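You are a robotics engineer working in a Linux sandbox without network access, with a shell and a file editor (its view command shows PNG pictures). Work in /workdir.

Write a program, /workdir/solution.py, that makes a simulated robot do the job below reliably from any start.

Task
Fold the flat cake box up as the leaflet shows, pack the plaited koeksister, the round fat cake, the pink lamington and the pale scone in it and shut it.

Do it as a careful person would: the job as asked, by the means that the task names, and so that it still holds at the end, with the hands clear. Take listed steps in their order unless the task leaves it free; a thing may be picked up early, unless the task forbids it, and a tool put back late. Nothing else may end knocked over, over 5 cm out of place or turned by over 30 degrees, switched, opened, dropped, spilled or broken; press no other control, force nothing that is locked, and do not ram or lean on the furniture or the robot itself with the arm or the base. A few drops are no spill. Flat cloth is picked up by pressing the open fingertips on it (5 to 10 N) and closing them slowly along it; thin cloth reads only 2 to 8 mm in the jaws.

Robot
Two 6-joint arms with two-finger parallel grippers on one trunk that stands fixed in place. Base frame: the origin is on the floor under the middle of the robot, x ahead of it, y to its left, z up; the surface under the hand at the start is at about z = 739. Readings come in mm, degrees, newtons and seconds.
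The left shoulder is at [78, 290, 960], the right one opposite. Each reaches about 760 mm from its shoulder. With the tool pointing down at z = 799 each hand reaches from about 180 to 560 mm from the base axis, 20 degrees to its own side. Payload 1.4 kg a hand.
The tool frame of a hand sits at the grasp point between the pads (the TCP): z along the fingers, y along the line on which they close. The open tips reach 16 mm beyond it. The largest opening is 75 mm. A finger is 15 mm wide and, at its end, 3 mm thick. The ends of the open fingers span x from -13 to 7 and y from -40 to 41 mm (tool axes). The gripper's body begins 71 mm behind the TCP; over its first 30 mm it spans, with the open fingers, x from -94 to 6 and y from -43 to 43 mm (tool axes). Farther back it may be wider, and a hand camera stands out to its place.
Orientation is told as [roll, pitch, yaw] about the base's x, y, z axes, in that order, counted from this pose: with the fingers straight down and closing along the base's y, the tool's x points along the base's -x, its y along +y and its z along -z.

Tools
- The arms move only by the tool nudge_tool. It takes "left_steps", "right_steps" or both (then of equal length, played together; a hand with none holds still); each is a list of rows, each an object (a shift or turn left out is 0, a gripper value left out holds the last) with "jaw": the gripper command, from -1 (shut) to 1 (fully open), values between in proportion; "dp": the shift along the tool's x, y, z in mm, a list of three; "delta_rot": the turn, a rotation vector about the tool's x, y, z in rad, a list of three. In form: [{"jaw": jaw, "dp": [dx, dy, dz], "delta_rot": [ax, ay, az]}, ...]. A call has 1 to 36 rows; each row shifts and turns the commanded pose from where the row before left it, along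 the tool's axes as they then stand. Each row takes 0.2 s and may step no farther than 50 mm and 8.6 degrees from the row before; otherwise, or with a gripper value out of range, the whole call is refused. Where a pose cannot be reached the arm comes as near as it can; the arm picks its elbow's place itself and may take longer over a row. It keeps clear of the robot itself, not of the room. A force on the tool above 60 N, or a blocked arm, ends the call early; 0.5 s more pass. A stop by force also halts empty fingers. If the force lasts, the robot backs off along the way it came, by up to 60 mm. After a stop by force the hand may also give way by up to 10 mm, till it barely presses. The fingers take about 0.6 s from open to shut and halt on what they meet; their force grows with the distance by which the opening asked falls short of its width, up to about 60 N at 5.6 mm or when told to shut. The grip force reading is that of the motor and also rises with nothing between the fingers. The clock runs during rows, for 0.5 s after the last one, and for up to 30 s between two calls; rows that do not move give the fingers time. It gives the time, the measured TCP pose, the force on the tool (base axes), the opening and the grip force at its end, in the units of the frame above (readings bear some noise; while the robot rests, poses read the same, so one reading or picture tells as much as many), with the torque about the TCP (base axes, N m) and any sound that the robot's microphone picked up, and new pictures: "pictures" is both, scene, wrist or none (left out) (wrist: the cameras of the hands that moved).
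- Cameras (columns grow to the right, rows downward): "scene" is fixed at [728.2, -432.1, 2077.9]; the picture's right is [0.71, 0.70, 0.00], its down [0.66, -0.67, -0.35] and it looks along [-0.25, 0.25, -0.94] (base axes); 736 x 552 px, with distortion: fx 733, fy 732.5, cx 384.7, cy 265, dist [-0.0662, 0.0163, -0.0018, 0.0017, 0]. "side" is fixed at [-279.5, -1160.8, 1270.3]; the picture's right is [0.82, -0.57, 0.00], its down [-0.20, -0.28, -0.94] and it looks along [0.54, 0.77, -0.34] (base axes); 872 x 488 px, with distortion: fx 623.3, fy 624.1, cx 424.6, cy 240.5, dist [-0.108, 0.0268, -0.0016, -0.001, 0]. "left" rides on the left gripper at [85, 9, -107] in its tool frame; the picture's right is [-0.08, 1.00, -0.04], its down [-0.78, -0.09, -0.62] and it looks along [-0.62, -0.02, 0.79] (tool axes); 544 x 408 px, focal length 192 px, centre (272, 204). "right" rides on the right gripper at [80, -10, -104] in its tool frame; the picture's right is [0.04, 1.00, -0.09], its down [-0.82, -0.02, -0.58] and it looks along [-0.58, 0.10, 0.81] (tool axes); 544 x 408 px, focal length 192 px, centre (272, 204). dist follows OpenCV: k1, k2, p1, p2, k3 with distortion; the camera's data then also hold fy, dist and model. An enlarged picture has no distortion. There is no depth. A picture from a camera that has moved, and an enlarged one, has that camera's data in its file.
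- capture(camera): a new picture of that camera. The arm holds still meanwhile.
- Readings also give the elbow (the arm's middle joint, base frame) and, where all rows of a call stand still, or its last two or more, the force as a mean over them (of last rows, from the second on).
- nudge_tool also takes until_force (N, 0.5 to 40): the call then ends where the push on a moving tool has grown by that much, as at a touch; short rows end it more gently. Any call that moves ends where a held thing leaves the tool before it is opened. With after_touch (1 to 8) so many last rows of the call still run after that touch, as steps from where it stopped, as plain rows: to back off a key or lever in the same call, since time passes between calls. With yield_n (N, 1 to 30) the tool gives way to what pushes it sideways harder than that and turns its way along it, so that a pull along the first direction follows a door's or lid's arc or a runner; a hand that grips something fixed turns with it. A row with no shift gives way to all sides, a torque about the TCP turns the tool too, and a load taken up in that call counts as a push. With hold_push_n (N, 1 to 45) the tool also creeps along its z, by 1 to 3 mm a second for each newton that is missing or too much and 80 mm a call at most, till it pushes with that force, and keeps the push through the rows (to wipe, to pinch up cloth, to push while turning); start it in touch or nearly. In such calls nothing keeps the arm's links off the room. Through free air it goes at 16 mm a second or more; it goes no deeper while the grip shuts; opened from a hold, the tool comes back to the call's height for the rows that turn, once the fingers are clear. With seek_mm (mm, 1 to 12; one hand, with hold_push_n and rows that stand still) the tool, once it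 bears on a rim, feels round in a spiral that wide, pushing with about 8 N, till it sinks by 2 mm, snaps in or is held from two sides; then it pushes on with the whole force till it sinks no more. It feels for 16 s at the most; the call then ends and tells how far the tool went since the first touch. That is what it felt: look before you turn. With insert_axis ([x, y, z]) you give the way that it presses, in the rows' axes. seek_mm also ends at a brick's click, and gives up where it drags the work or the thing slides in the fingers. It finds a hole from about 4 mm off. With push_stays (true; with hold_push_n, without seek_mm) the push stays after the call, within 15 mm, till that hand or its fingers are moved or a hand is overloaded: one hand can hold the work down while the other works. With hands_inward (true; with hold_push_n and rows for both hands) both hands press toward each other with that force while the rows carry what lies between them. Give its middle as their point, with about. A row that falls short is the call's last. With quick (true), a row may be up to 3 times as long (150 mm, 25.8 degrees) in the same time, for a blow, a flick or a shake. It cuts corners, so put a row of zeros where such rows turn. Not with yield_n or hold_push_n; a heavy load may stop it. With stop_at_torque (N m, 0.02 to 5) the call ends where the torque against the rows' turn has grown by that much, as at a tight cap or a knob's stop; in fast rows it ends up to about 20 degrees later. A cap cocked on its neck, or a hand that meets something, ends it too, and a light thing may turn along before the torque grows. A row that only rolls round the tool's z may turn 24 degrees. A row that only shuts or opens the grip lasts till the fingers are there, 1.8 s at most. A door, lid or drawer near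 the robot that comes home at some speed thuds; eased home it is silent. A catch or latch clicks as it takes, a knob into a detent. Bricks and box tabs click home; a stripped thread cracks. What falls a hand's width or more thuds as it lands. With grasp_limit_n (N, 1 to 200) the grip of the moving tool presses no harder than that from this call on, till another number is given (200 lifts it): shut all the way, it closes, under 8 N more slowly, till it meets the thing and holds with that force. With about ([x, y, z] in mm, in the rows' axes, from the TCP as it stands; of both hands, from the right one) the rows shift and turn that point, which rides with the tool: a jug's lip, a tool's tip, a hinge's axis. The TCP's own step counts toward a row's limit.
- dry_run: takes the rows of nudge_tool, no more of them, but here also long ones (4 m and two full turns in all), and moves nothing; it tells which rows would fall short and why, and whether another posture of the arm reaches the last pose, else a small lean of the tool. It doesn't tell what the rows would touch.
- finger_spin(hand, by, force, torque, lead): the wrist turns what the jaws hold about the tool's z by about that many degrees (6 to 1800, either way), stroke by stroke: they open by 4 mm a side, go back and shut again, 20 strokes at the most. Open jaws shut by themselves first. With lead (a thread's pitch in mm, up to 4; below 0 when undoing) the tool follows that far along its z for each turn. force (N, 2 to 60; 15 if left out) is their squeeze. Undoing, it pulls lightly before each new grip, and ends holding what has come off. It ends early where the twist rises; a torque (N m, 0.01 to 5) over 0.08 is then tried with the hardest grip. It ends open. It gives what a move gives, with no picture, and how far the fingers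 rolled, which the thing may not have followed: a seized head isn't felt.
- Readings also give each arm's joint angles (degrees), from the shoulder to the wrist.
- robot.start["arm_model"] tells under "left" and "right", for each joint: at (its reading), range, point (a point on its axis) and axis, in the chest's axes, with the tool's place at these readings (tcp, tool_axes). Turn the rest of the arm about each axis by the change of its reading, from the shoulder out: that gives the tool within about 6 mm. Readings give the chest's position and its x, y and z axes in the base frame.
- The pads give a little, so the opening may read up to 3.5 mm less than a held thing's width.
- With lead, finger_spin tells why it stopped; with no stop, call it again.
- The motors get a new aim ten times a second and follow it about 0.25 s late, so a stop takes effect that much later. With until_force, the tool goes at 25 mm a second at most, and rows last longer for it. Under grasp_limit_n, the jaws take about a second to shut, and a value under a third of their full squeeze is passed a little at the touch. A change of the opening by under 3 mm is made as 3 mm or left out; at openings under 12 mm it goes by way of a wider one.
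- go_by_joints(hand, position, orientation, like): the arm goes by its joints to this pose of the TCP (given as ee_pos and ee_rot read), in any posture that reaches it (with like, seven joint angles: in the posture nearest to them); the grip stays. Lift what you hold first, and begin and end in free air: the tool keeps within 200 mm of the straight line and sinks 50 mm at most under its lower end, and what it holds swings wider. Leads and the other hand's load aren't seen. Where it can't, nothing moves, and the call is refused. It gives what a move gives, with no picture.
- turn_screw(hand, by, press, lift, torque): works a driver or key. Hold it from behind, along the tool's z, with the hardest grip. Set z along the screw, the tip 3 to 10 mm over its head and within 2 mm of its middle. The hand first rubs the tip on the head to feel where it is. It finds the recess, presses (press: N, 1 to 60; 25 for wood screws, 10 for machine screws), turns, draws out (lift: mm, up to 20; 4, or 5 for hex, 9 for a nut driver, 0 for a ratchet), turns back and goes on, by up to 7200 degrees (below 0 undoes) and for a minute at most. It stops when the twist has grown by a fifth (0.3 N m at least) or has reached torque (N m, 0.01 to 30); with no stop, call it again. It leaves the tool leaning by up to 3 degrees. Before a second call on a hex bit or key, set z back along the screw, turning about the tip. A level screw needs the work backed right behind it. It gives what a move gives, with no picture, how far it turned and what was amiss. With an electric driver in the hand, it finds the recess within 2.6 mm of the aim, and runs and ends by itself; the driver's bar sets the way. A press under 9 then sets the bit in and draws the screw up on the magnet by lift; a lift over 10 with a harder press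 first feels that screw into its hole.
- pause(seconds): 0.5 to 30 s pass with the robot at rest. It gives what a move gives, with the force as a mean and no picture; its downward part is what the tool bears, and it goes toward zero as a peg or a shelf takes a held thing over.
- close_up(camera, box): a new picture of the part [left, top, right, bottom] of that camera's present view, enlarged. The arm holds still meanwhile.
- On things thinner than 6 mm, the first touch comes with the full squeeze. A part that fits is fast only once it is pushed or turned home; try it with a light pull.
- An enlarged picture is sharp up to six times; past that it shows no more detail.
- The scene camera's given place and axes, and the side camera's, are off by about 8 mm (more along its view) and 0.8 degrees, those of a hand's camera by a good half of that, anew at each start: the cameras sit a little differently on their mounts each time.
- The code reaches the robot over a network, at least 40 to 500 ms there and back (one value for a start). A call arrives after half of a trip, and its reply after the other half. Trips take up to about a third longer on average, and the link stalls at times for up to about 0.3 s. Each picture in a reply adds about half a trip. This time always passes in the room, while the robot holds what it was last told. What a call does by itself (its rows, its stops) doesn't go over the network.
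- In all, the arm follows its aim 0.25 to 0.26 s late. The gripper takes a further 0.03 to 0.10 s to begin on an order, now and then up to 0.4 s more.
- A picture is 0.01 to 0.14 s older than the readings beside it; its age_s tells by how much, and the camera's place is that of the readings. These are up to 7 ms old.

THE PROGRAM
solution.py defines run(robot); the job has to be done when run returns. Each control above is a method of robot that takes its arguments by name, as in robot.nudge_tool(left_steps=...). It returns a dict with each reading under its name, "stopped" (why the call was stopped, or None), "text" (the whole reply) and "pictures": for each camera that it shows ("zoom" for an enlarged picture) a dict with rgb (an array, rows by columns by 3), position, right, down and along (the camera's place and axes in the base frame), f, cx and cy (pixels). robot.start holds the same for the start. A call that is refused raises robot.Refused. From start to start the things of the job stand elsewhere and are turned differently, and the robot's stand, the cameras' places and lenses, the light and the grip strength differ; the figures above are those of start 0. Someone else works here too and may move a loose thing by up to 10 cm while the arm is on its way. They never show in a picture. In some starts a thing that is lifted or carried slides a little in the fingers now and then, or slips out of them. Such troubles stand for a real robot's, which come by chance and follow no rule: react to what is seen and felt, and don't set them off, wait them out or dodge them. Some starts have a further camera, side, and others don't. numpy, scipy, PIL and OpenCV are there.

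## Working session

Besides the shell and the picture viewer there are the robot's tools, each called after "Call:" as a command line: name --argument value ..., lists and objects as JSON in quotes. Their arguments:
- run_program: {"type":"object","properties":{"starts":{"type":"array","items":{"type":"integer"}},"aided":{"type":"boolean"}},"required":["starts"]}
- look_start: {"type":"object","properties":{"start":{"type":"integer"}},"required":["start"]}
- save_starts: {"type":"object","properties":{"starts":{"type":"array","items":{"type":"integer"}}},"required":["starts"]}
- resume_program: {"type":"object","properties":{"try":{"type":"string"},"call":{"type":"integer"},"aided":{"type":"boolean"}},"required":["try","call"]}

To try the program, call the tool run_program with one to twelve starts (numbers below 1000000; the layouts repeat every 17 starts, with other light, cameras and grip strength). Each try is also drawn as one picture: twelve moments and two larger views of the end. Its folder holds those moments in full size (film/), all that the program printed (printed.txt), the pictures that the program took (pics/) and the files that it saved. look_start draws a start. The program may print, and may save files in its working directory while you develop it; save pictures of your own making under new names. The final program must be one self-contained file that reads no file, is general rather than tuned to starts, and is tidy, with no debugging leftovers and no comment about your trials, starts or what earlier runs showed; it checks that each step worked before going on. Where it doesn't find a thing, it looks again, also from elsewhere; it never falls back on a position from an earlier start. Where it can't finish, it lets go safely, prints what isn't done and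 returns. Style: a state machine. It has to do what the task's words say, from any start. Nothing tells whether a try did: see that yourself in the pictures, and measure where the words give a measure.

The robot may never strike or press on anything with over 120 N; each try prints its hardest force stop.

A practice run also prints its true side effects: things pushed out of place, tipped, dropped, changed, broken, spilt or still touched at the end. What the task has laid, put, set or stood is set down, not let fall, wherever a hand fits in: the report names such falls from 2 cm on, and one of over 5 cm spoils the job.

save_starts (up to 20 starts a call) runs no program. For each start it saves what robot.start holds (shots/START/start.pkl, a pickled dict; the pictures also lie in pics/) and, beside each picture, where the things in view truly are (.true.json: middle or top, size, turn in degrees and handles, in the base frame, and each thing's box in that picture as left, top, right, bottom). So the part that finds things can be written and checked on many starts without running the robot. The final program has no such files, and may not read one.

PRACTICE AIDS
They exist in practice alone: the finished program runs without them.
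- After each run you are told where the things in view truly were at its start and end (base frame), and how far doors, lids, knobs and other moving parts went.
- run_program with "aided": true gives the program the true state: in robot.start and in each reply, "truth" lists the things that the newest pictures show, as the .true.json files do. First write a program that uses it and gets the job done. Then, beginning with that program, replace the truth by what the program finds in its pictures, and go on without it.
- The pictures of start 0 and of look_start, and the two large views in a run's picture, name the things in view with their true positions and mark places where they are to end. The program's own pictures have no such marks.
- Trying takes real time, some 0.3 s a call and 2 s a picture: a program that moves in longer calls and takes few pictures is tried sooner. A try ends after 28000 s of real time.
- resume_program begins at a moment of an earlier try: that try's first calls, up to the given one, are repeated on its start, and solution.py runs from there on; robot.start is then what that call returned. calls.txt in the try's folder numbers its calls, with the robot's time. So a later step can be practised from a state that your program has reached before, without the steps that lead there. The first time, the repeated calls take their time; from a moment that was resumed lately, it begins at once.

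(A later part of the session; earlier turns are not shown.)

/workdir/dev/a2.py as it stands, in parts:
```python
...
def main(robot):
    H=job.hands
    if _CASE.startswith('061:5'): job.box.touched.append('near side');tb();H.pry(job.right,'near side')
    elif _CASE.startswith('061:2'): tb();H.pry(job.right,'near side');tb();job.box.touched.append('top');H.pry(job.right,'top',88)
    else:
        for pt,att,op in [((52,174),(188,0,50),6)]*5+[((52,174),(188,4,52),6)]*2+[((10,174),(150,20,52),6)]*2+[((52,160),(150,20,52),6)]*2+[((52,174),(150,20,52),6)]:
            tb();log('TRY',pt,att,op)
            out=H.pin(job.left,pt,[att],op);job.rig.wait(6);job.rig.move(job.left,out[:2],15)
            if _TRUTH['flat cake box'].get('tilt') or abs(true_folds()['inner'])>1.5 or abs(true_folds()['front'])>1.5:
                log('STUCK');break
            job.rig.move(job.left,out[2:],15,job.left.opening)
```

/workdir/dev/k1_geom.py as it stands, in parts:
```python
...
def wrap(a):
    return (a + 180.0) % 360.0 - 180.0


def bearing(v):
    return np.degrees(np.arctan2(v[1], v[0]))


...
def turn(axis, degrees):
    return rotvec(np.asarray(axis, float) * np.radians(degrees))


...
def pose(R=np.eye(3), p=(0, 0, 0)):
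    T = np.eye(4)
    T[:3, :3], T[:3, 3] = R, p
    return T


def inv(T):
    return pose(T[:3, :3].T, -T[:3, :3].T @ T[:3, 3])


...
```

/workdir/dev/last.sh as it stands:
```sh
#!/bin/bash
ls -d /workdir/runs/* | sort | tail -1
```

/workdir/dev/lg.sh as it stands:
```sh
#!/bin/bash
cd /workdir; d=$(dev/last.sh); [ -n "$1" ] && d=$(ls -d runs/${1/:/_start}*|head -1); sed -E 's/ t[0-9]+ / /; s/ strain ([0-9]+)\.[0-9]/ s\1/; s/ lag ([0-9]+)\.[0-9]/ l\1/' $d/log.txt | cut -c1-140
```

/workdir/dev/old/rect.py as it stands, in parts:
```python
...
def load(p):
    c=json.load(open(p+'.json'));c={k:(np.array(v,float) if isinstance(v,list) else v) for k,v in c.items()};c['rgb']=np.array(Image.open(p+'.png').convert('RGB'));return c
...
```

```bash
cd /workdir && cat dev/grips.py; python3 dev/grips.py 070 | cut -c1-260; python3 - <<'E'
import pickle
R=pickle.load(open('runs/070_start3/rec.pkl','rb'))
print(R[-1]['truth']['pink lamington'])
E
```

```text
import pickle,numpy as np,glob,sys
for d in sys.argv[1:]:
  for d in sorted(glob.glob(f"/workdir/runs/{d.replace(':','_start')}"+('' if ':' in d else '*'))):
    R=pickle.load(open(f'{d}/rec.pkl','rb'))
    for name in [n for n in R[-1]['truth'] if 'box' not in n and 'tray' not in n and 'leaflet' not in n]:
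        s='';on=False
        for r in R:
            if r['tool']!='nudge_tool' or name not in r['truth']: continue
            a=r['arms']['left'];t=r['truth'][name];c=np.array(t.get('centre',t.get('top')))
            g=float([l for l in r['text'].split('\n') if l.startswith('left_grasp')][0].split(':')[1])
            if np.linalg.norm(c[:2]-a['pose'][:2,3])<40 and a['width']<t['size'][1]+3 and a['width']>10: s+=f" {a['width']:.1f}/{g:.1f}"+(f"^{c[2]-z0:.0f}" if on and c[2]-z0>3 else '')+('!' if 'left the tool' in r['text'] else '');z0=c[2] if not on else z0;on=True;size=t['size']
        if s: print(d[14:],name,size,s[:260])
070_start1 plaited koeksister [91.0, 32.0, 20.0]  34.0/0.2 29.7/2.5! 29.7/2.9 29.7/2.4 29.7/2.0^7 29.7/2.1^15 29.7/2.2^71 29.7/2.3^74 29.7/2.1^5
070_start1 pink lamington [48.0, 42.0, 29.0]  43.2/2.2 43.2/2.0^6 43.2/1.8^15 43.2/2.4^67 43.2/2.3^75 43.2/2.6
070_start1 pale scone [51.0, 51.0, 28.0]  51.8/0.5 47.0/2.3 47.0/1.7 47.0/1.8^13 47.0/2.0^69 47.0/2.0^68 47.0/1.9
070_start11 plaited koeksister [87.0, 31.0, 22.0]  33.9/0.1 31.2/1.1 33.9/0.1 29.6/2.3! 29.6/3.9 29.6/3.2 29.6/2.9^6 29.6/3.3^19 29.6/2.7^70 29.6/2.9^69 29.6/3.7
070_start11 round fat cake [52.0, 52.0, 27.0]  51.9/0.0 48.4/2.5! 48.4/3.2 48.4/2.9 48.4/3.0^5 48.4/2.9^17 48.4/2.4^70 48.4/2.3^69 48.4/2.9
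070_start11 pale scone [54.0, 54.0, 28.0]  55.0/0.0 52.3/0.7 48.8/3.3! 48.8/2.6 48.8/2.9 48.8/3.2^6 48.8/3.1^14 48.8/3.6^68 48.8/2.8^65 48.8/3.6
070_start13 plaited koeksister [83.0, 29.0, 21.0]  31.0/0.0 27.5/0.0 25.0/3.0 25.0/2.9^5 25.0/3.7^18 25.0/2.8^71 25.0/2.4^70 25.0/3.0 31.8/0.1
070_start13 round fat cake [56.0, 56.0, 26.0]  54.8/0.1 52.0/2.0! 52.0/1.5 52.0/1.0 55.0/0.0 49.8/2.5! 49.8/3.2 49.8/3.2 49.8/2.5^4 49.8/3.0^17 49.8/2.6^69 49.8/2.9^67 49.8/3.0
070_start13 pink lamington [48.0, 41.0, 26.0]  41.8/0.1 37.2/4.1 37.2/4.3^5 37.2/3.7^19 37.2/4.4^70 37.2/4.1^67 37.2/4.0
070_start13 pale scone [47.0, 47.0, 29.0]  49.0/0.1 46.8/0.0 41.8/4.4! 41.8/4.1 41.8/4.5 41.8/3.9^6 41.8/4.4^19 41.8/4.5^71 41.8/3.9^68 41.8/3.9
070_start2 plaited koeksister [87.0, 31.0, 19.0]  29.6/3.8 29.6/3.2^9 29.6/3.6^19 29.6/3.9^78 29.6/3.7^71 29.6/3.9
070_start2 round fat cake [52.0, 52.0, 27.0]  52.1/0.1 48.9/0.0! 49.1/1.3 49.1/1.4 52.3/0.1 47.7/2.7! 47.7/2.3 47.7/3.6! 47.7/3.0 47.7/2.5 47.7/2.6! 47.7/2.3 47.7/2.9^5 47.7/3.2^16 47.7/2.9^68 47.7/2.2^65 47.7/2.3
070_start2 pink lamington [44.0, 38.0, 25.0]  38.6/0.0 36.1/3.2 36.1/2.2 36.1/3.0^16 36.1/2.3^70 36.1/2.2^68 36.1/2.8
070_start2 pale scone [49.0, 49.0, 26.0]  48.9/0.1 44.3/3.9! 44.3/3.9 44.3/3.9 44.3/4.4^10 44.3/3.6^19 44.3/4.1^72 44.3/3.8^68 44.3/4.6
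070_start3 plaited koeksister [92.0, 32.0, 20.0]  33.9/0.6 30.4/2.1! 30.4/2.4 30.4/2.2 30.4/1.7^6 30.4/1.7^21 30.4/2.0^69 30.4/1.9^70 30.4/2.3
070_start3 round fat cake [57.0, 57.0, 27.0]  55.0/0.8 58.1/0.0 50.8/37.4 54.1/0.0 50.4/0.8! 50.4/1.0 50.4/1.1 50.2/0.2 47.3/0.1 44.2/0.1 41.1/0.0 38.3/0.0 35.2/0.1 32.1/0.0 54.6/0.7 51.9/1.3! 51.9/1.9 51.9/1.7 55.0/0.5 51.0/0.7! 50.4/1.4 50.4/1.5 53.5/0.1 48.
070_start3 pink lamington [45.0, 39.0, 28.0]  41.8/0.1 39.2/0.0 35.4/1.4 38.5/0.2 33.9/0.1! 34.1/0.1 34.1/0.9 37.2/0.0 33.2/1.2 36.3/0.0 31.7/1.6! 31.7/1.8 31.9/2.5 31.7/1.2 31.7/1.4^13 31.7/1.5^66 31.7/1.2^62 31.7/1.0
070_start3 pale scone [48.0, 48.0, 26.0]  49.1/0.1 44.2/1.7! 44.2/1.8 44.2/1.7 49.3/0.1 44.4/1.8! 44.4/0.7 44.4/1.7 47.5/1.1 42.0/2.9! 42.0/2.8 42.0/2.8 42.0/3.0^4 42.0/2.5^18 42.0/3.4^71 42.0/3.0^67 42.0/2.7
070_start4 plaited koeksister [86.0, 30.0, 20.0]  30.9/0.2 27.2/3.6! 27.5/3.8 27.2/3.6 27.2/3.5^5 27.2/3.7^18 27.2/3.4^70 27.2/3.0^68 27.2/3.6
070_start4 round fat cake [55.0, 55.0, 28.0]  55.1/0.0 50.7/1.9! 50.7/2.1 50.7/1.7 54.7/0.0 49.0/3.1! 49.0/3.2 49.0/3.0 49.0/3.0^4 49.0/3.0^16 49.0/3.3^69 49.0/3.7^66 49.0/2.5
070_start4 pink lamington [43.0, 37.0, 26.0]  32.0/0.3 32.0/1.8
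070_start4 pale scone [49.0, 49.0, 28.0]  51.7/0.0 48.6/0.1 44.2/2.7! 44.2/2.0 44.2/2.3 44.2/1.8 44.2/1.5^16 44.2/2.3^69 44.2/2.1^70 44.2/2.6
070_start5 plaited koeksister [94.0, 33.0, 20.0]  34.1/0.4 30.5/2.8 30.5/2.9^5 30.5/2.5^18 30.5/2.1^71 30.5/2.5^68 30.4/2.0
070_start5 round fat cake [55.0, 55.0, 28.0]  54.7/0.1 51.8/0.8! 51.8/1.1 51.8/0.9 55.0/0.1 49.8/1.3! 49.8/1.9 49.8/1.9 49.8/1.8^5 49.8/1.8^18 49.8/1.5^71 49.8/1.7^67 49.8/1.5
070_start5 pale scone [47.0, 47.0, 26.0]  48.8/0.1 46.1/0.8! 46.1/0.6 46.1/0.6 41.8/3.3 41.8/4.4^7 41.8/3.6^19 41.8/3.3^71 41.8/3.6^69 41.8/3.4
070_start7 plaited koeksister [89.0, 31.0, 19.0]  33.9/0.1 31.4/0.1 27.6/1.9 27.5/0.6^5 24.9/0.1 20.2/3.5! 20.2/2.6 20.2/2.7 20.2/2.7^11 20.2/2.7^62 20.2/2.8^60 20.2/2.8 33.2/0.1
070_start7 round fat cake [53.0, 53.0, 27.0]  54.8/0.0 51.8/0.4 47.1/2.0 47.1/1.7^7 47.1/1.5^16 47.1/1.9^67 47.1/1.3^64 47.1/1.8
070_start7 pink lamington [46.0, 40.0, 27.0]  42.4/1.2 42.4/0.0! 42.6/0.8 42.5/0.4 40.8/1.3 38.9/2.1! 38.9/1.8 38.9/1.7^5 38.0/2.7 38.0/3.2 38.0/2.2^12 38.0/3.1^63 38.0/2.7^60 38.0/2.8
070_start7 pale scone [51.0, 51.0, 27.0]  51.5/0.7 47.9/1.3 51.8/0.5 47.3/0.0 50.4/0.2 46.5/1.2 49.5/0.0 44.8/1.5! 44.8/1.4 44.8/1.7 47.9/0.1 43.3/0.1 46.4/1.0 42.6/0.7 45.6/0.0 40.6/0.0 43.6/0.0 38.7/0.9 42.7/0.0 38.7/0.2 41.7/0.0 36.7/0.0 40.7/0.0 35.8/0.1 3
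070_start8 plaited koeksister [86.0, 30.0, 21.0]  31.2/0.1 27.0/2.4! 27.0/1.8 27.0/2.2 27.0/2.2^6 27.0/2.8^21 27.0/2.7^74 27.0/2.5^73 27.0/2.3
070_start8 round fat cake [50.0, 50.0, 27.0]  51.7/0.1 48.6/0.6 44.1/2.3 44.1/2.1^4 44.1/2.8^14 44.1/2.1^67 44.1/3.1^66 44.1/2.3
070_start8 pink lamington [47.0, 41.0, 28.0]  43.7/1.5 42.6/2.4 42.6/2.6 42.6/2.9^14 42.6/3.2^67 42.6/2.5^66 42.6/2.1
070_start8 pale scone [49.0, 49.0, 26.0]  49.0/0.2 44.5/2.4 44.5/2.4 44.5/2.8^17 44.5/2.1^70 44.5/3.0^68 44.5/2.0
070_start9 plaited koeksister [89.0, 31.0, 22.0]  31.1/0.7 27.8/3.0! 27.8/3.0 27.8/3.0 27.8/2.7^5 27.8/2.8^16 27.8/3.1^69 27.8/3.4^67 27.8/3.5 32.5/0.1 32.5/0.3 32.5/0.6 32.5/0.4 31.9/1.2 31.8/0.7 31.8/0.9 31.9/0.9 31.8/1.5 31.8/0.7 31.7/0.4 31.6/0.1
070_start9 round fat cake [49.0, 49.0, 27.0]  49.0/0.1 44.1/1.4! 44.0/1.5 44.0/1.3 49.0/0.1 44.3/1.3! 44.2/1.5 44.3/1.5 47.3/0.0 40.6/4.8! 43.0/2.0 43.0/1.8 43.0/1.9^6 43.0/1.4^18 43.0/1.8^71 43.0/2.1^66 43.0/2.3
070_start9 pink lamington [46.0, 40.0, 27.0]  42.0/0.1 37.1/2.2 37.0/2.1 37.0/1.6^18 37.1/2.8^70 37.0/1.5^69 37.2/2.5
070_start9 pale scone [53.0, 53.0, 26.0]  55.0/0.1 52.1/0.7 48.4/1.9! 48.4/1.6 48.4/2.1 48.4/1.5 48.4/2.1^16 48.4/2.0^70 48.4/1.7^69 48.4/2.0 27.8/3.5
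{'name': 'pink lamington', 'centre': [471.0, -84.0, 756.0], 'size': [45.0, 39.0, 28.0], 'yaw': -3.0, 'tilt': 0, 'foot_top_z': [742.0, 771.0], 'n': 756}
```

```bash
cd /workdir && dev/lg.sh 070:7 | awk '/== raise_back /{f=1} /== pack /{f=0} f' | grep -v ' r\[' | sed 's/ |[0-9,-]* y-\?[0-9]*//; s/STOP:stopped in row . (left hand): the held thing left the tool;/!/' | cut -c1-150 | awk '{printf "%s; ", $0} /^==/{print ""}' | sed 's/#[0-9]* //g'
cat > /tmp/g.py <<'E'
exec(open('/workdir/dev/off.py').read())
import sys
def show(run,name):
    R=pickle.load(open(f'/workdir/runs/{run}/rec.pkl','rb'))
    W=[r['look']['W'] for r in R if 'look' in r][0]
    for r in R:
        if r['tool']!='nudge_tool' or name not in r['truth']: continue
        a=r['arms']['left'];t=r['truth'][name];C=W@pose(turn(Z,t['yaw']),t['centre'])
        g=float([l for l in r['text'].split('\n') if l.startswith('left_grasp')][0].split(':')[1])
        if np.linalg.norm(C[:3,3]-a['pose'][:3,3])<30 and a['width']>10:
            T=inv(a['pose'])@C
            print(r['n'],'cake in tool',T[:3,3].round(),'yaw %.0f'%wrap(2*(t['yaw']+bearing(W[:,0])-bearing(a['pose'][:,1])-90))/2 if 0 else '', 'dy %.0f'%(wrap(4*(t['yaw']+bearing(W[:,0])-bearing(a['pose'][:,1])))/4),'tilt',t.get('tilt'),'z',t['centre'][2],'roll %.0f pitch %.0f'%(np.degrees(np.arcsin(a['pose'][2,1])),np.degrees(np.arcsin(a['pose'][2,0]))),'w %.1f g %.1f'%(a['width'],g),'!' if 'left the tool' in r['text'] else '', 'F' if name in r['fresh'] else '')
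show(sys.argv[1],sys.argv[2])
E
python3 /tmp/g.py 070_start3 'pink lamington'
```

```text
== raise_back 496 cpu 169.3; 
l[-105 421 270] F[4 1 4] w75; tray 9.1  r [702 342] 8.8  r [621 201] 8.5  k [565 156] 8.4  l [646 282] 6.9; plan round cake 4 10 51.2; l[294 460 64] F[-9 -1 0] w75 shift [8. 2. 0.] 7.071981; l[296 461 19] F[2 0 0] w75; l[295 461 11] F[17 0 -2] w54; l[295 461 10] F[5 -1 0] w52; l[293 461 11] F[-3 0 0] w48 g1; l[294 462 11] F[2 -1 0] w52; l[294 462 12] F[-18 -1 2] w47; l[295 461 10] F[3 0 0] w50; l[295 461 11] F[20 1 -3] w46 g1; l[294 462 9] F[-2 -1 2] w50; l[293 460 10] F[0 1 0] w45 g2 !; l[294 461 11] F[3 0 0] w45 g1; l[291 463 11] F[19 0 -5] w45 g2; l[291 463 15] F[-2 0 0] w48; l[298 464 26] F[6 0 0] w43; l[296 463 21] F[3 0 0] w46; l[297 463 21] F[4 0 1] w43; l[295 463 22] F[-5 0 0] w46; l[296 462 23] F[1 0 0] w41; l[295 463 18] F[4 0 -1] w44; l[296 464 21] F[-3 0 0] w39; l[294 463 19] F[3 0 0] w43; l[295 463 20] F[2 1 0] w39; l[295 463 20] F[1 1 0] w42; l[295 463 22] F[-4 -1 -1] w37; l[295 463 19] F[0 0 -1] w41; l[296 463 19] F[0 0 1] w36; l[295 463 19] F[1 1 0] w39; l[295 463 21] F[-5 -1 0] w35; l[295 463 18] F[2 0 0] w38; l[296 463 24] F[-4 0 1] w33; l[297 462 24] F[0 0 0] w37; l[297 462 23] F[6 1 1] w32; l[294 463 26] F[-12 0 1] w32; TROUBLE the round cake isn't in the fingers; == pack1 536 cpu 171.6; 
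l[272 463 86] F[-8 0 -1] w47; l[273 462 87] F[13 0 0] w47; l[-158 266 267] F[2 0 2] w75; see q0.52 3s ERR:nFE=95(90); l[-116 339 195] F[4 1 3] w75; tray 9.2  r [727 341] 9.5  k [567 159] 8.4  r [625 204] 8.3  l [651 284] 6.9; plan round cake 0 0 0.0; plan round cake 12 10 56.4; l[215 319 57] F[-5 -1 0] w71 shift [2. 6. 0.] 8.880984; l[214 323 11] F[-6 0 0] w71; l[214 323 10] F[0 -2 1] w55; l[214 323 9] F[-4 0 0] w52; l[214 323 9] F[4 0 1] w47 g2; l[213 323 17] F[-15 0 1] w47 g2; l[214 322 27] F[4 0 -1] w47 g2; l[201 324 78] F[10 0 0] w47 g2; l[28 -26 75] F[5 -4 0] w47 g1; l[36 -36 9] F[-4 3 1] w47 g2; l[30 -26 77] F[7 -7 0] w60; l[-159 265 267] F[1 -1 1] w75; see q0.52 4s ERR:nFE=95(90); == pack2 561 cpu 181.7; 
l[-116 339 194] F[1 0 1] w75; tray 9.2  r [727 341] 9.4  k [567 158] 8.4  l [651 284] 7.0  r [ 442 -150] 6.3; plan round cake 0 0 0.0; plan lamington 14 11 59.0; l[237 401 55] F[-4 1 0] w64 shift [2. 6. 0.] 8.145221; l[237 404 9] F[-8 0 2] w64; l[237 404 6] F[-6 -1 -1] w48; l[238 404 3] F[5 0 1] w44 g1; l[238 404 5] F[-5 0 0] w48; l[239 404 5] F[5 -1 1] w42 g1; l[239 403 5] F[1 0 0] w46; l[239 403 6] F[-3 0 1] w42 !; l[239 403 6] F[7 0 0] w42; l[238 402 8] F[15 1 1] w42; l[237 403 7] F[0 0 0] w46; l[237 403 7] F[0 0 0] w41 g1; l[237 403 7] F[0 -2 0] w44; l[238 402 9] F[5 1 -1] w39 g2 !; l[238 403 8] F[-5 0 0] w39 g2; l[239 404 12] F[-5 0 0] w39 g2; l[240 403 14] F[2 -1 0] w43; l[241 404 15] F[5 -1 0] w38 g3; l[237 404 15] F[-9 -1 -1] w38 g3; l[237 404 28] F[14 0 -2] w38 g2; l[224 404 78] F[12 1 0] w38 g3; l[38 36 76] F[1 -1 0] w38 g3; l[48 25 15] F[7 -9 2] w38 g3; l[38 36 77] F[11 -12 0] w51; l[-158 266 268] F[1 -2 2] w75; see q0.52 3s ERR:nFE=95(90); == pack3 596 cpu 187.2; 
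l[-106 421 269] F[2 -1 2] w75; tray 9.2  r [727 341] 9.4  k [567 158] 8.5  l [460 -87] 8.2  r [ 442 -150] 6.0; plan round cake 0 0 0.0; plan koeksister 16 17 59.0; l[155 275 55] F[-4 2 1] w50 shift [0. 0. 0.] 8.725765; l[155 275 9] F[2 0 1] w50; l[154 275 9] F[0 0 0] w34; l[154 274 5] F[2 0 1] w31; l[153 275 6] F[-3 1 1] w28 g2; l[153 275 12] F[5 -1 -2] w28; l[153 275 13] F[0 0 0] w25; l[154 275 14] F[-1 -1 0] w20 g4 !; (l w20 g3) l[154 275 14] F[1 -1 0] w20 g3; l[154 275 14] F[6 -1 -1] w20 g3; l[153 276 25] F[15 -3 -2] w20 g3; l[141 280 76] F[9 -2 0] w20 g3; l[-37 36 74] F[3 -3 0] w20 g3; l[-28 24 13] F[4 -4 4] w20 g3; l[-36 35 76] F[4 -6 -1] w33; l[-159 266 267] F[-5 3 -5] w75; see q0.53 4s ERR:nFE=95(90); == pack4 620 cpu 192.8; 
l[-106 421 271] F[4 1 4] w75; tray 9.3  r [727 341] 9.4  l [460 -87] 8.1  k [387 -85] 7.0  r [ 442 -151] 5.9; plan round cake 0 0 0.0; plan round cake 0 0 0.0; tray 36.0 [552.4 266.7 762.5] [  0.   0. -10.]; l[140 380 52] F[-9 1 0] w44; l[140 381 1] F[4 0 2] w44; l[141 380 1] F[2 0 2] w3 g23; l[71 384 2] F[3 -1 -2] w3 g23; l[70 383 1] F[-7 -2 0] w3 g23; l[70 383 47] F[10 0 -2] w24; == pack5 628 cpu 196.7; 
l[-106 421 195] F[3 0 1] w75; tray 9.2  r [657 344] 9.3  l [459 -87] 8.3  k [386 -85] 7.3  r [ 443 -150] 5.8; plan round cake 10 13 58.1; l[246 460 58] F[-3 -1 2] w71 shift [12.  2.  0.] 7.0794935; l[251 461 13] F[13 1 0] w71; l[249 461 10] F[0 -1 0] w55; l[248 461 8] F[-5 0 1] w52; l[248 462 6] F[5 1 1] w49; l[248 461 6] F[4 0 1] w44; l[248 462 6] F[4 0 0] w49; l[247 461 6] F[-8 0 0] w44 g2 !; l[247 460 6] F[5 1 0] w44 g1; l[248 460 8] F[6 1 -1] w44 g1; l[248 461 7] F[-1 0 -1] w47; l[249 461 8] F[6 1 1] w42 g2; l[248 460 16] F[-7 -1 -1] w42 g2; l[246 460 24] F[-8 -1 -1] w42 g2; TROUBLE the left arm can't reach [656. 344. 816.]; == pack6 648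 cpu 198.6; 
l[232 459 89] F[-13 -1 0] w75; l[232 457 89] F[-16 -1 0] w75; l[-158 266 268] F[2 1 1] w75; see q0.53 3s ERR:nFE=95(90); l[-116 339 193] F[4 -2 3] w75; tray 9.4  r [664 342] 9.4  l [460 -87] 8.4  k [386 -85] 7.4  r [ 442 -150] 6.0; plan round cake 9 13 57.2; l[252 458 58] F[-3 -1 1] w71 shift [-16. -14.   0.] 0.5902615; TROUBLE the round cake isn't where it was; == pack7 659 cpu 203.6; 
l[252 456 59] F[-7 0 0] w71; l[-158 265 268] F[-5 0 -3] w75; see q0.53 3s ERR:nFE=95(90); l[-116 340 194] F[3 0 2] w75; tray 9.4  r [612 338] 9.3  l [460 -88] 8.1  k [387 -85] 7.2  r [ 441 -150] 6.0; plan round cake 17 13 59.0; l[199 453 56] F[-3 -1 0] w71 shift [2. 0. 0.] 7.0155053; l[198 453 10] F[2 1 0] w71; l[197 454 8] F[-4 -1 0] w55; l[199 454 8] F[1 0 0] w52; l[198 454 7] F[2 0 0] w49; l[197 454 4] F[3 1 -1] w47; l[195 454 5] F[1 0 -1] w41 g2 !; (l w41 g2) l[196 454 5] F[-1 0 0] w41 g2; l[198 453 9] F[-13 -1 0] w41 g2; l[198 454 13] F[7 1 -3] w41 g2; l[196 453 24] F[-1 0 -1] w41 g3; l[185 451 77] F[5 1 -1] w41 g2; l[-43 -24 77] F[3 -4 0] w41 g2; l[-37 -35 7] F[-1 1 1] w41 g2; l[-43 -25 78] F[7 -9 0] w54; l[-158 266 268] F[4 -3 3] w75; see q0.53 4s ERR:nFE=95(90); == pack8 690 cpu 212.7; 
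l[-116 340 194] F[-1 2 0] w75; tray 9.4  l [459 -87] 8.3  k [386 -85] 7.0  r [ 366 -150] 6.5  r [ 441 -150] 5.9; 637 cake in tool [-5. -1.  9.]  dy 4 tilt 0 z 758.0 roll -0 pitch -25 w 63.8 g 0.1  F
638 cake in tool [-5. -0.  8.]  dy 5 tilt 0 z 758.0 roll -0 pitch -25 w 48.0 g 0.1  F
639 cake in tool [-5. -0.  8.]  dy 5 tilt 0 z 758.0 roll -0 pitch -25 w 44.9 g 0.1  F
640 cake in tool [-6. -0.  6.]  dy 5 tilt 0 z 758.0 roll -0 pitch -25 w 41.8 g 0.1  F
641 cake in tool [-8. -0.  5.]  dy 1 tilt 0 z 758.0 roll -0 pitch -25 w 39.2 g 0.0  F
642 cake in tool [-8. -0.  5.]  dy -0 tilt 1 z 758.0 roll -0 pitch -25 w 35.4 g 1.4  F
643 cake in tool [-8. -0.  5.]  dy -0 tilt 0 z 758.0 roll -0 pitch -25 w 38.5 g 0.2  F
644 cake in tool [-8. -1.  6.]  dy 1 tilt 0 z 758.0 roll -0 pitch -25 w 33.9 g 0.1 ! F
647 cake in tool [-7. -1.  6.]  dy 1 tilt 0 z 758.0 roll -0 pitch -25 w 34.1 g 0.1  F
648 cake in tool [-7. -0.  7.]  dy 1 tilt 0 z 760.0 roll 0 pitch -25 w 34.1 g 0.9  F
649 cake in tool [-6. -1.  9.]  dy -1 tilt 0 z 758.0 roll 0 pitch -25 w 37.2 g 0.0  F
650 cake in tool [-6. -1.  9.]  dy 0 tilt 0 z 758.0 roll 0 pitch -25 w 33.2 g 1.2  F
651 cake in tool [-6. -1.  9.]  dy 0 tilt 0 z 758.0 roll 0 pitch -25 w 36.3 g 0.0  F
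652 cake in tool [-6. -1.  9.]  dy 0 tilt 0 z 758.0 roll 0 pitch -25 w 31.7 g 1.6 ! F
655 cake in tool [-6. -1.  9.]  dy 0 tilt 0 z 758.0 roll 0 pitch -25 w 31.7 g 1.8  F
656 cake in tool [-5.  2.  8.]  dy 1 tilt 0 z 758.0 roll -0 pitch -25 w 31.9 g 2.5  F
657 cake in tool [-4.  0. 10.]  dy 1 tilt 1 z 761.0 roll -0 pitch -25 w 31.7 g 1.2  F
658 cake in tool [-5.  1. 10.]  dy 1 tilt 1 z 771.0 roll -0 pitch -25 w 31.7 g 1.4  F
659 cake in tool [-6.  1. 11.]  dy 1 tilt 1 z 824.0 roll -0 pitch -25 w 31.7 g 1.5  F
660 cake in tool [-8.  2. 13.]  dy 0 tilt 1 z 820.0 roll 0 pitch -25 w 31.7 g 1.2  F
661 cake in tool [-8.  1. 12.]  dy 0 tilt 0 z 756.0 roll -0 pitch -25 w 31.7 g 1.0  F
```

```bash
cd /workdir && cat > /tmp/m.py <<'E'
exec(open('/workdir/dev/off.py').read())
import sys
def show(run,name):
    R=pickle.load(open(f'/workdir/runs/{run}/rec.pkl','rb'));last=None;s=''
    for r in R:
        if name not in r['truth'] or 'flat cake box' not in r['truth']: continue
        t=r['truth'][name];k=(*[round(x) for x in t['centre']],round(t['yaw']),t.get('tilt'),*[round(x) for x in t['size']])
        if k!=last: s+=f" #{r['n']}{list(k[:5])}".replace(', ',',')+(str(k[5:]) if not last or k[5:]!=last[5:] else '');last=k
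    print(run,name,s)
show('070_start3','pink lamington');show('070_start3','round fat cake');show('070_start7','plaited koeksister');show('070_start7','pale scone')
E
python3 /tmp/m.py; python3 /tmp/g.py 070_start7 'plaited koeksister'; sed -n '/^class Arm/,/    def guide/p' dev/k3_motion.py
```

```text
070_start3 pink lamington  #1[593,143,758,-46,0](45, 39, 28) #641[593,142,758,-50,0] #642[593,142,758,-51,1] #643[593,142,758,-51,0] #644[593,142,758,-50,0] #648[595,142,760,-50,0] #649[595,142,758,-51,0] #650[595,142,758,-50,0] #656[596,142,758,-50,0] #657[594,142,761,-50,1] #658[594,142,771,-50,1] #659[582,145,824,-50,1] #660[463,-81,820,-3,1] #661[471,-90,756,-3,0] #739[471,-89,756,-3,0] #744[471,-84,756,-3,0]
070_start3 round fat cake  #1[653,80,757,106,0](57, 57, 27) #578[653,79,757,105,0] #580[654,80,757,105,0] #581[654,79,757,105,0] #582[654,78,759,104,6] #583[653,78,757,105,1] #584[653,79,757,105,1] #586[655,78,758,104,4] #587[649,78,757,97,0] #588[649,77,757,97,0] #605[649,74,757,96,0] #611[648,74,758,96,0] #612[648,74,757,96,0] #622[649,74,759,96,0] #623[649,74,765,96,0] #624[648,75,773,96,0] #625[636,79,825,96,0] #626[372,-140,822,23,1] #627[379,-150,756,23,0] #628[378,-150,756,23,0] #738[378,-149,756,23,0] #744[378,-145,756,23,0]
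070_start7 plaited koeksister  #1[565,146,755,133,0](89, 31, 19) #510[565,145,755,133,0] #521[566,146,755,133,0] #523[566,147,755,133,0] #525[567,147,755,132,0] #533[567,148,755,132,0] #603[568,146,755,129,0] #604[566,146,755,129,0] #605[567,146,760,129,0] #606[566,145,755,129,0] #607[568,145,755,129,0] #608[567,145,755,129,0] #611[568,146,755,129,0] #612[567,147,766,129,0] #613[554,150,817,129,0] #614[372,-85,815,178,1] #615[380,-96,754,178,0] #741[380,-95,754,178,0]
070_start7 pale scone  #1[704,330,759,31,0](51, 51, 27) #504[705,330,759,31,0] #505[704,331,760,31,1] #506[704,331,759,31,0] #507[706,332,759,28,1] #508[706,331,759,28,0] #509[706,331,759,27,3] #510[706,331,759,27,0] #511[705,331,759,27,0] #512[706,331,759,27,1] #515[704,332,759,28,1] #516[704,333,759,28,1] #517[712,336,759,30,1] #518[710,334,759,31,1] #519[712,334,759,29,1] #521[718,333,759,19,1] #522[718,331,759,20,1] #523[722,331,760,14,3] #524[722,330,759,14,1] #525[723,331,759,12,1] #527[724,330,759,10,1] #529[726,329,759,7,1] #531[727,329,759,7,1] #533[731,327,759,10,1] #625[728,329,759,10,1] #626[660,332,759,10,1] #634[662,332,759,10,1] #639[661,332,759,10,1] #640[660,332,759,10,0] #641[660,332,759,10,1] #644[660,332,760,10,1] #645[660,332,759,10,1] #646[662,332,759,10,1] #647[661,332,766,10,1] #648[657,331,773,10,1] #649[666,329,759,12,1] #658[615,326,759,13,1] #675[613,326,759,13,0] #679[616,325,764,13,0] #680[616,325,767,13,1] #681[614,325,778,13,0] #682[603,324,831,12,0] #683[357,-146,830,-86,1] #684[363,-158,761,-86,1] #685[363,-158,758,-86,1] #735[363,-158,758,-87,1] #741[363,-157,758,-86,1]
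601 cake in tool [-1.  1. 11.]  dy 3 tilt 0 z 755.0 roll -0 pitch -15 w 49.9 g 0.1  F
602 cake in tool [-1.  1. 12.]  dy 3 tilt 0 z 755.0 roll -0 pitch -15 w 33.9 g 0.1  F
603 cake in tool [-4.  1.  9.]  dy 0 tilt 0 z 755.0 roll -0 pitch -15 w 31.4 g 0.1  F
604 cake in tool [-4.  0.  9.]  dy 0 tilt 0 z 755.0 roll -0 pitch -15 w 27.6 g 1.9  F
605 cake in tool [-3.  1. 10.]  dy 0 tilt 0 z 760.0 roll -1 pitch -15 w 27.5 g 0.6  F
606 cake in tool [-2. -0. 16.]  dy 0 tilt 0 z 755.0 roll -0 pitch -15 w 24.9 g 0.1  F
607 cake in tool [-2.  1. 17.]  dy 0 tilt 0 z 755.0 roll -0 pitch -15 w 20.2 g 3.5 ! F
610 cake in tool [-2. -0. 17.]  dy 0 tilt 0 z 755.0 roll -0 pitch -15 w 20.2 g 2.6  F
611 cake in tool [-2.  1. 17.]  dy -0 tilt 0 z 755.0 roll 0 pitch -15 w 20.2 g 2.7  F
612 cake in tool [-2.  1. 17.]  dy -0 tilt 0 z 766.0 roll 0 pitch -15 w 20.2 g 2.7  F
613 cake in tool [-3. -1. 17.]  dy -0 tilt 0 z 817.0 roll -0 pitch -14 w 20.2 g 2.7  F
614 cake in tool [-5.  0. 18.]  dy 0 tilt 1 z 815.0 roll 0 pitch -15 w 20.2 g 2.8  F
615 cake in tool [-4.  1. 18.]  dy 0 tilt 0 z 754.0 roll -0 pitch -15 w 20.2 g 2.8  F
class Arm:
    """One arm: what it reads, what it was last told, and how its readings differ from the truth."""

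    def __init__(self, side, reply):
        self.side = side
        self.note(reply)
        self.opening = FULL_OPENING
        self.play, self.droop = JOINT_PLAY, np.zeros(6)
        self.halt()
        self.sure = True
        self.told_mount = inv(self.reading) @ View(reply["pictures"][side]).pose
        self.sightings, self.tips = [], []
        self.set_errors(np.zeros(len(ERROR_SPREAD)))

    def set_errors(self, errors):
        """Joint offsets, sag of the joints, and misplacement of the arm's foot and of its camera."""
        self.errors = errors
        values = ERROR_MEAN + errors * ERROR_SPREAD
        self.offsets, self.sag = values[:6], np.r_[0, values[6:10], 0]
        self.foot = pose(p=ARM_FOOT[self.side]) @ small_pose(values[10:16]) @ pose(p=-ARM_FOOT[self.side])
        self.mount = self.told_mount @ small_pose(values[16:22])

    def note(self, reply):
        R = Rotation.from_euler("xyz", reply[self.side + "_ee_rot"], degrees=True).as_matrix() @ TOOL_DOWN
        self.reading = pose(R, reply[self.side + "_ee_pos"])
        self.q = inverse(self.side, self.reading)[0]
        self.force = np.array(reply[self.side + "_wrist_force"], float)
        self.width, self.grip = reply[self.side + "_width"], reply[self.side + "_grasp_force"]

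    def halt(self):
        """After a stop, the motors aim at where they are."""
        self.command, self.aim, self.lead = self.reading, self.q, np.zeros(6)

    def true(self, q, load=0.0):
        """The true pose of the tool at these joint readings."""
        return self.foot @ forward(self.side, q + self.offsets + self.sag * (weight_torques(self.side, q) - load))[0]

    @property
    def pose(self):
        return self.true(self.q, (self.aim - self.q) / JOINT_GIVE)

    def joints(self, step):
        """The joint readings to aim at for a step, and their least distance from a limit."""
        true = inv(self.foot) @ step.pose
        q, margin = inverse(self.side, true)
        aim = free = q - self.offsets - self.sag * weight_torques(self.side, q)
        if np.any(step.force):
            _, points, axes = forward(self.side, q)
            aim = free + (JOINT_GIVE + self.sag) * (np.cross(axes, apply(true, step.part) - points) @ step.force) / 1000
        spare = min((np.minimum(aim, free) - JOINT_LOW).min(), (JOINT_HIGH - np.maximum(aim, free)).min())
        return np.clip(aim, JOINT_LOW, JOINT_HIGH), spare if margin > -6 else min(spare, margin)

    def aim_at(self, step):
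        if self.joints(Step(step.pose))[1] < -5:
            raise Trouble("the %s arm can't reach %s" % (self.side, step.pose[:3, 3].round()))
        return self.joints(step)[0]

    def row(self, aim, opening):
        """The row that takes the joints to aim, leading each by what its friction holds back."""
        self.lead = np.clip(self.lead + 1.5 * (aim - self.aim), self.droop - self.play, self.droop + self.play)
        command = forward(self.side, aim + self.lead)[0]
        step = inv(self.command) @ command
        self.command, self.aim, self.opening = command, aim, opening
        return {"dp": step[:3, 3].tolist(), "delta_rot": log_rot(step[:3, :3]).tolist(),
                "jaw": float(np.clip(2 * opening / FULL_OPENING - 1, -1, 1))}

    def balls(self, q, opening):
        true = q + self.offsets + self.sag * weight_torques(self.side, q)
        balls = arm_balls(self.side, true, hand_balls(opening, self.mount))
        return np.c_[apply(self.foot, balls[:, :3]), balls[:, 3]]

    def body_gap(self, balls):
        """How far the arm keeps from the plate that it stands on, and its hand from its upper link."""
        over = apply(inv(self.foot), balls[:-8, :3])[:, ::2] - PLATFORM_CORNER
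        return min((np.linalg.norm(np.maximum(over, 0), axis=1) + np.minimum(over.max(1), 0) - balls[:-8, 3]).min(),
                   2 * ball_gap(balls[:-LINK_BALLS], balls[-8:]))


class Rig:
    """Both arms and the cameras."""

    def __init__(self, robot):
        self.robot = robot
        self.reply, self.clicks = robot.start, 0
        self.arms = {side: Arm(side, robot.start) for side in SIDES}
        self.left, self.right = self.arms["left"], self.arms["right"]
        self.cameras = {name: View(robot.start["pictures"][name]) for name in ("scene", *SIDES)}

    def other(self, arm):
        return self.left if arm is self.right else self.right

    def call(self, tool, **arguments):
        try:
            reply = getattr(self.robot, tool)(**arguments)
        except self.robot.Refused as refusal:
            log('REFUSED',refusal)
            raise Trouble("%s was refused: %s" % (tool, refusal)) from refusal
        self.clicks += sum(line.count("click") for line in reply["text"].splitlines() if line.startswith("heard"))
        if "left_ee_pos" in reply:
            self.reply = reply
            for arm in self.arms.values():
                arm.note(reply)
        return reply

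    def play(self, arm, stops, speed, rest=0, tries=4, **options):
        """Take an arm through stops (six joints and the opening), at no more than speed mm a row.

        What gives way between the jaws ends a call early; both arms then go on from where they were."""
        path = [np.r_[arm.aim, arm.opening]]
        for stop in stops:
            fine = np.linspace(path[-1], stop, 9)
            poses = [forward(arm.side, q)[0] for q in fine]
            costs = np.cumsum([0] + [max(np.divide(gap(a, b), (speed, min(7.2, speed / 2)))) + 1e-6
                                     for a, b in zip(poses, poses[1:])])
            shares = np.interp(np.linspace(0, costs[-1], int(costs[-1]) + 2)[1:], costs, np.linspace(0, 1, 9))
            path += list(fine[0] + shares[:, None] * (stop - fine[0]))
        path = path[1:] + path[-1:] * rest
        other = self.other(arm)
        other_stop = np.r_[other.aim, other.opening]
        for first in range(0, len(path), 36):
            rows = [arm.row(stop[:6], stop[6]) for stop in path[first:first + 36]]
            reply = self.call("nudge_tool", **{arm.side + "_steps": rows}, **options)
            if reply["stopped"]:
                for halted in (arm, other):
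                    halted.halt()
                    self.settle(halted)
                gave_way = re.search(r"row (\d+).*left the tool", reply["stopped"])
                if not gave_way:
                    raise Trouble(reply["stopped"])
                self.play(other, [other_stop], 20)
                if not tries:
                    raise GaveWay("what the jaws hold keeps giving way")
                return self.play(arm, path[first + int(gave_way[1]) - 1:], speed, tries=tries - 1, **options)
            if "out of reach" in reply["text"]:
                self.settle(arm)
                raise Trouble("the %s arm fell short" % arm.side)

    def move(self, arm, steps, speed=25.0, opening=None, rest=0, **options):
        """Take a hand through steps along straight lines; an opening given here holds from the start and for all."""
        if opening is not None:
            arm.opening = opening
        elif steps and (steps[0].opening or 0) > arm.width:
            arm.opening = arm.width
        stops = [np.r_[arm.aim, arm.opening]]
        for step in steps:
            a, b = forward(arm.side, stops[-1])[0], forward(arm.side, arm.aim_at(step))[0]
            count = int(max(np.divide(gap(a, b), (0.97 * speed, 0.97 * min(7.2, speed / 2))))) + 1
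            goal = step.opening if opening is None and step.opening is not None else stops[-1][6]
            stops += [np.r_[inverse(arm.side, blend(a, b, s))[0], stops[-1][6] + s * (goal - stops[-1][6])]
                      for s in np.arange(1, count + 1) / count]
        self.play(arm, stops[1:] or stops, speed, rest, **options)

    def guide(self, arm, steps, strain=30.0, **options):
```

```bash
cd /workdir && python3 dev/grips.py 055 056 057 058 059 060:9 061:9 | cut -c1-300; ls dev/old | tr '\n' ' '; cat dev/res.py; cat dev/x6.py | head -40
```

```text
056_start9 plaited koeksister [89.0, 31.0, 22.0]  20.5/6.9 21.6/7.3^16 21.4/6.9^72 21.4/7.1^65 21.6/7.3 32.6/0.1 32.6/0.1
056_start9 round fat cake [49.0, 49.0, 27.0]  41.8/3.0 41.8/3.1^21 41.8/2.9^71 41.8/3.5^69 41.8/3.2 51.0/0.1 51.0/0.0 49.0/0.0 49.0/0.2 31.6/2.7 18.3/0.1!
056_start9 pink lamington [46.0, 40.0, 27.0]  34.2/5.1 34.2/3.7^19 34.2/4.7^66 34.2/4.6^65 34.2/5.0
056_start9 pale scone [53.0, 53.0, 26.0]  47.0/3.5 47.1/3.8^19 47.1/3.6^67 47.1/3.6^65 47.0/3.2
058_start0 plaited koeksister [92.0, 32.0, 21.0]  31.3/2.0 31.3/2.4^20 31.3/1.4^68 31.3/1.5^67 31.3/1.5
058_start0 round fat cake [57.0, 57.0, 30.0]  52.4/2.1 52.4/2.5^20 52.4/2.7^67 52.4/2.6^66 52.4/2.2
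058_start0 pale scone [49.0, 49.0, 26.0]  44.8/2.4 44.8/2.3^14 44.8/2.6^64 44.8/1.8^62 44.8/2.2
058_start1 plaited koeksister [91.0, 32.0, 20.0]  28.1/4.2 28.1/4.6^17 28.1/4.5^60 28.1/4.0^69 28.1/4.8
058_start1 pink lamington [48.0, 42.0, 29.0]  41.9/2.5 41.9/2.8^13 41.9/2.7 40.0/0.2! 40.0/1.6 34.6/5.2 34.6/5.3^13 34.6/5.1 35.4/3.6 35.4/3.5^11 35.4/3.9^61 35.4/4.0^59 35.4/4.0
058_start1 pale scone [51.0, 51.0, 28.0]  47.5/2.3 47.5/1.6^17 47.5/1.6^60 47.5/1.6^62 47.5/1.2
058_start5 plaited koeksister [94.0, 33.0, 20.0]  31.3/1.9 31.3/1.7^20 31.3/2.3^68 31.3/2.1^62 31.3/1.8
058_start5 pale scone [47.0, 47.0, 26.0]  41.6/2.9! 44.0/1.5 40.3/4.2 40.3/4.3^20 40.3/4.2^66 40.3/4.6^65 40.3/4.2
061_start9 round fat cake [49.0, 49.0, 27.0]  49.0/0.2 44.0/2.2 44.0/1.5^23 44.0/1.5^72 44.0/1.0^69 44.0/1.5
061_start9 pink lamington [46.0, 40.0, 27.0]  41.6/1.6 40.9/1.8 40.6/0.0! 40.6/0.0 40.6/0.1 40.6/0.0 40.6/0.1 41.5/0.5 40.8/1.8 40.5/0.0! 40.5/0.1 40.5/0.1 40.5/0.2 40.5/0.0 41.9/1.3! 41.8/0.8 41.8/0.8 39.3/1.9! 39.3/2.5 39.3/2.1 39.0/0.2^11 39.0/0.5^62
061_start9 pale scone [53.0, 53.0, 26.0]  54.7/0.8 53.7/0.1 50.0/1.7! 50.0/1.2 50.0/1.9 50.0/2.3^20 50.0/2.1^71 50.0/2.2^68 50.0/2.1
base.py e1.py e2.py e3.py e4.py e5.py e6.py e7.py e8.py geo.py k2_v1.py k3_v1.py k5_v2.py k5_v3.py k6_blob.py p1.py rect.py t.py #!/usr/bin/env python3
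# dev/res.py RUN:START label [RUN:START label ...] : append the states at these marks to solution.py (chosen by the start's time)
import sys,glob,pickle,os
S={}
for r,l in zip(sys.argv[1::2],sys.argv[2::2]):
    d=sorted(glob.glob('/workdir/runs/'+r.replace(':','_start')+'*'))[0];n,s=pickle.load(open(d+'/marks.pkl','rb'))[l]
    t=[x['t'] for x in pickle.load(open(d+'/rec.pkl','rb')) if x['n']<=n and x['t']][-1];S[t]=(r+' '+l,s);print(os.path.basename(d),n,t)
open('/workdir/solution.py','a').write(f'\n_STATES={S!r}\n')
def main(robot):
    h=job.hands;F=job.folds
    F.update(top=10.,inner=20.)
    for x,y,p in((412,-240,0),(385,-225,0),(440,-245,5),(404,-335,1),(395,-226,-5),(440,-200,-8)):
        job.box.pose=shifted(slid((x,y,p)),job.box.pose[2,3]*Z);F.update(top=10.,inner=19.)
        try: h.crease_inner(job.right)
        except Trouble as e: log('T',e)
    F.update(top=0.,inner=0.);h.pry(job.right,'top',75)
    for x,y,p in((402,-135,-2),(434,-135,0),(398,-229,-4),(415,-125,-4)):
        job.box.pose=shifted(slid((x,y,p)),job.box.pose[2,3]*Z);F.update(top=10.,inner=70.,front=48.)
        try: job.stand_aside(job.box.points());h.roll_in(job.left,job.right)
        except Trouble as e: log('T',e)
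```

```bash
cd /workdir && printf 'def run(robot):\n    robot.pause(seconds=0.5)\n' > solution.py
```

```text
(no output)
```

Call:
resume_program --try "070_start3" --call 659

```text
start 3: the program ran to its end; ended at 1476 s after 1 calls; force stops 0; side effects: cake lamington broken; cake lamington is still touched; picture: runs/071_start3/film.png
truly, at the start (base frame, mm): flat cake box middle [473.0, -204.0, 741.0], turned 153.0 degrees; plaited koeksister middle [720.0, 63.0, 753.0], turned -69.0 degrees; flat cake box inside top [473.0, -206.0, 742.0], turned 153.0 degrees; round fat cake middle [653.0, 80.0, 757.0], turned 106.0 degrees; pink lamington middle [593.0, 143.0, 758.0], turned -46.0 degrees; pale scone middle [519.0, 159.0, 756.0], turned -23.0 degrees; flat cake box right back ear middle [325.0, -249.0, 741.0], turned to 0.0 degrees (shut 90.0, open 0.0); flat cake box right side middle [373.0, -154.0, 741.0], turned to 0.0 degrees (shut 90.0, open 0.0); flat cake box back wall middle [425.0, -300.0, 741.0], turned to -0.0 degrees (shut 90.0, open 0.0); flat cake box right lid wing middle [287.0, -348.0, 741.0], turned to 0.0 degrees (shut 90.0, open 0.0); flat cake box lid middle [379.0, -391.0, 741.0], turned to 0.0 degrees (shut 90.0, open 0.0); flat cake box right front ear middle [422.0, -58.0, 741.0], turned to -0.0 degrees (shut 90.0, open 0.0); flat cake box front wall middle [522.0, -108.0, 741.0], turned to -0.0 degrees (shut 90.0, open 0.0); flat cake box left back ear middle [525.0, -350.0, 741.0], turned to 0.0 degrees (shut 90.0, open 0.0); flat cake box left side middle [574.0, -255.0, 741.0], turned to -0.0 degrees (shut 90.0, open 0.0); flat cake box wall top middle [534.0, -83.0, 741.0], turned to -0.0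 degrees (shut 90.0, open 0.0)
truly, at the end (base frame, mm): flat cake box middle [418.0, -116.0, 741.0], turned 177.0 degrees; plaited koeksister middle [720.0, 63.0, 753.0], turned -69.0 degrees; flat cake box inside top [418.0, -118.0, 742.0], turned 177.0 degrees; round fat cake middle [378.0, -150.0, 756.0], turned 23.0 degrees; pink lamington middle [582.0, 145.0, 824.0], turned -50.0 degrees; pale scone middle [453.0, -158.0, 755.0], turned -35.0 degrees; enamel cake tray middle [614.0, 120.0, 745.0], turned 58.0 degrees; flat cake box right lid wing middle [328.0, -301.0, 816.0], turned to 98.0 degrees (shut 90.0, open 0.0); flat cake box right back ear middle [355.0, -190.0, 767.0], turned to 91.4 degrees (shut 90.0, open 0.0); flat cake box right side middle [331.0, -111.0, 766.0], turned to 88.9 degrees (shut 90.0, open 0.0); flat cake box lid middle [407.0, -311.0, 797.0], turned to -0.5 degrees (shut 90.0, open 0.0); flat cake box left front ear middle [480.0, -41.0, 767.0], turned to 89.6 degrees (shut 90.0, open 0.0); flat cake box back wall middle [412.0, -220.0, 752.0], turned to 26.7 degrees (shut 90.0, open 0.0); flat cake box lid flap middle [403.0, -382.0, 852.0], turned to 57.4 degrees (shut 90.0, open 0.0); flat cake box wall top middle [422.0, -37.0, 792.0], turned to 81.3 degrees (shut 90.0, open 0.0); flat cake box front wall middle [423.0, -34.0, 766.0], turned to 89.5 degrees (shut 90.0, open 0.0)
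truly, parts that move: flat cake box right back ear turns from 90 (shut) to 0 (open) degrees: 0 at the start, -77.5 to 157.7 on the way, 91.4 at the end; flat cake box right side turns from 90 (shut) to 0 (open) degrees: 0 at the start, 0 to 160.6 on the way, 88.9 at the end; flat cake box back wall turns from 90 (shut) to 0 (open) degrees: -0 at the start, -0.8 to 26.8 on the way, 26.7 at the end; flat cake box right lid wing turns from 90 (shut) to 0 (open) degrees: 0 at the start, 0 to 165.9 on the way, 98 at the end; flat cake box lid turns from 90 (shut) to 0 (open) degrees: 0 at the start, -0.5 to 11.6 on the way, -0.5 at the end; flat cake box right front ear turns from 90 (shut) to 0 (open) degrees: -0 at the start, -77.5 to 157.7 on the way, 89.6 at the end; flat cake box front wall turns from 90 (shut) to 0 (open) degrees: -0 at the start, -1.3 to 91.6 on the way, 89.5 at the end; flat cake box left back ear turns from 90 (shut) to 0 (open) degrees: 0 at the start, -78.8 to 150.2 on the way, 87.9 at the end
```

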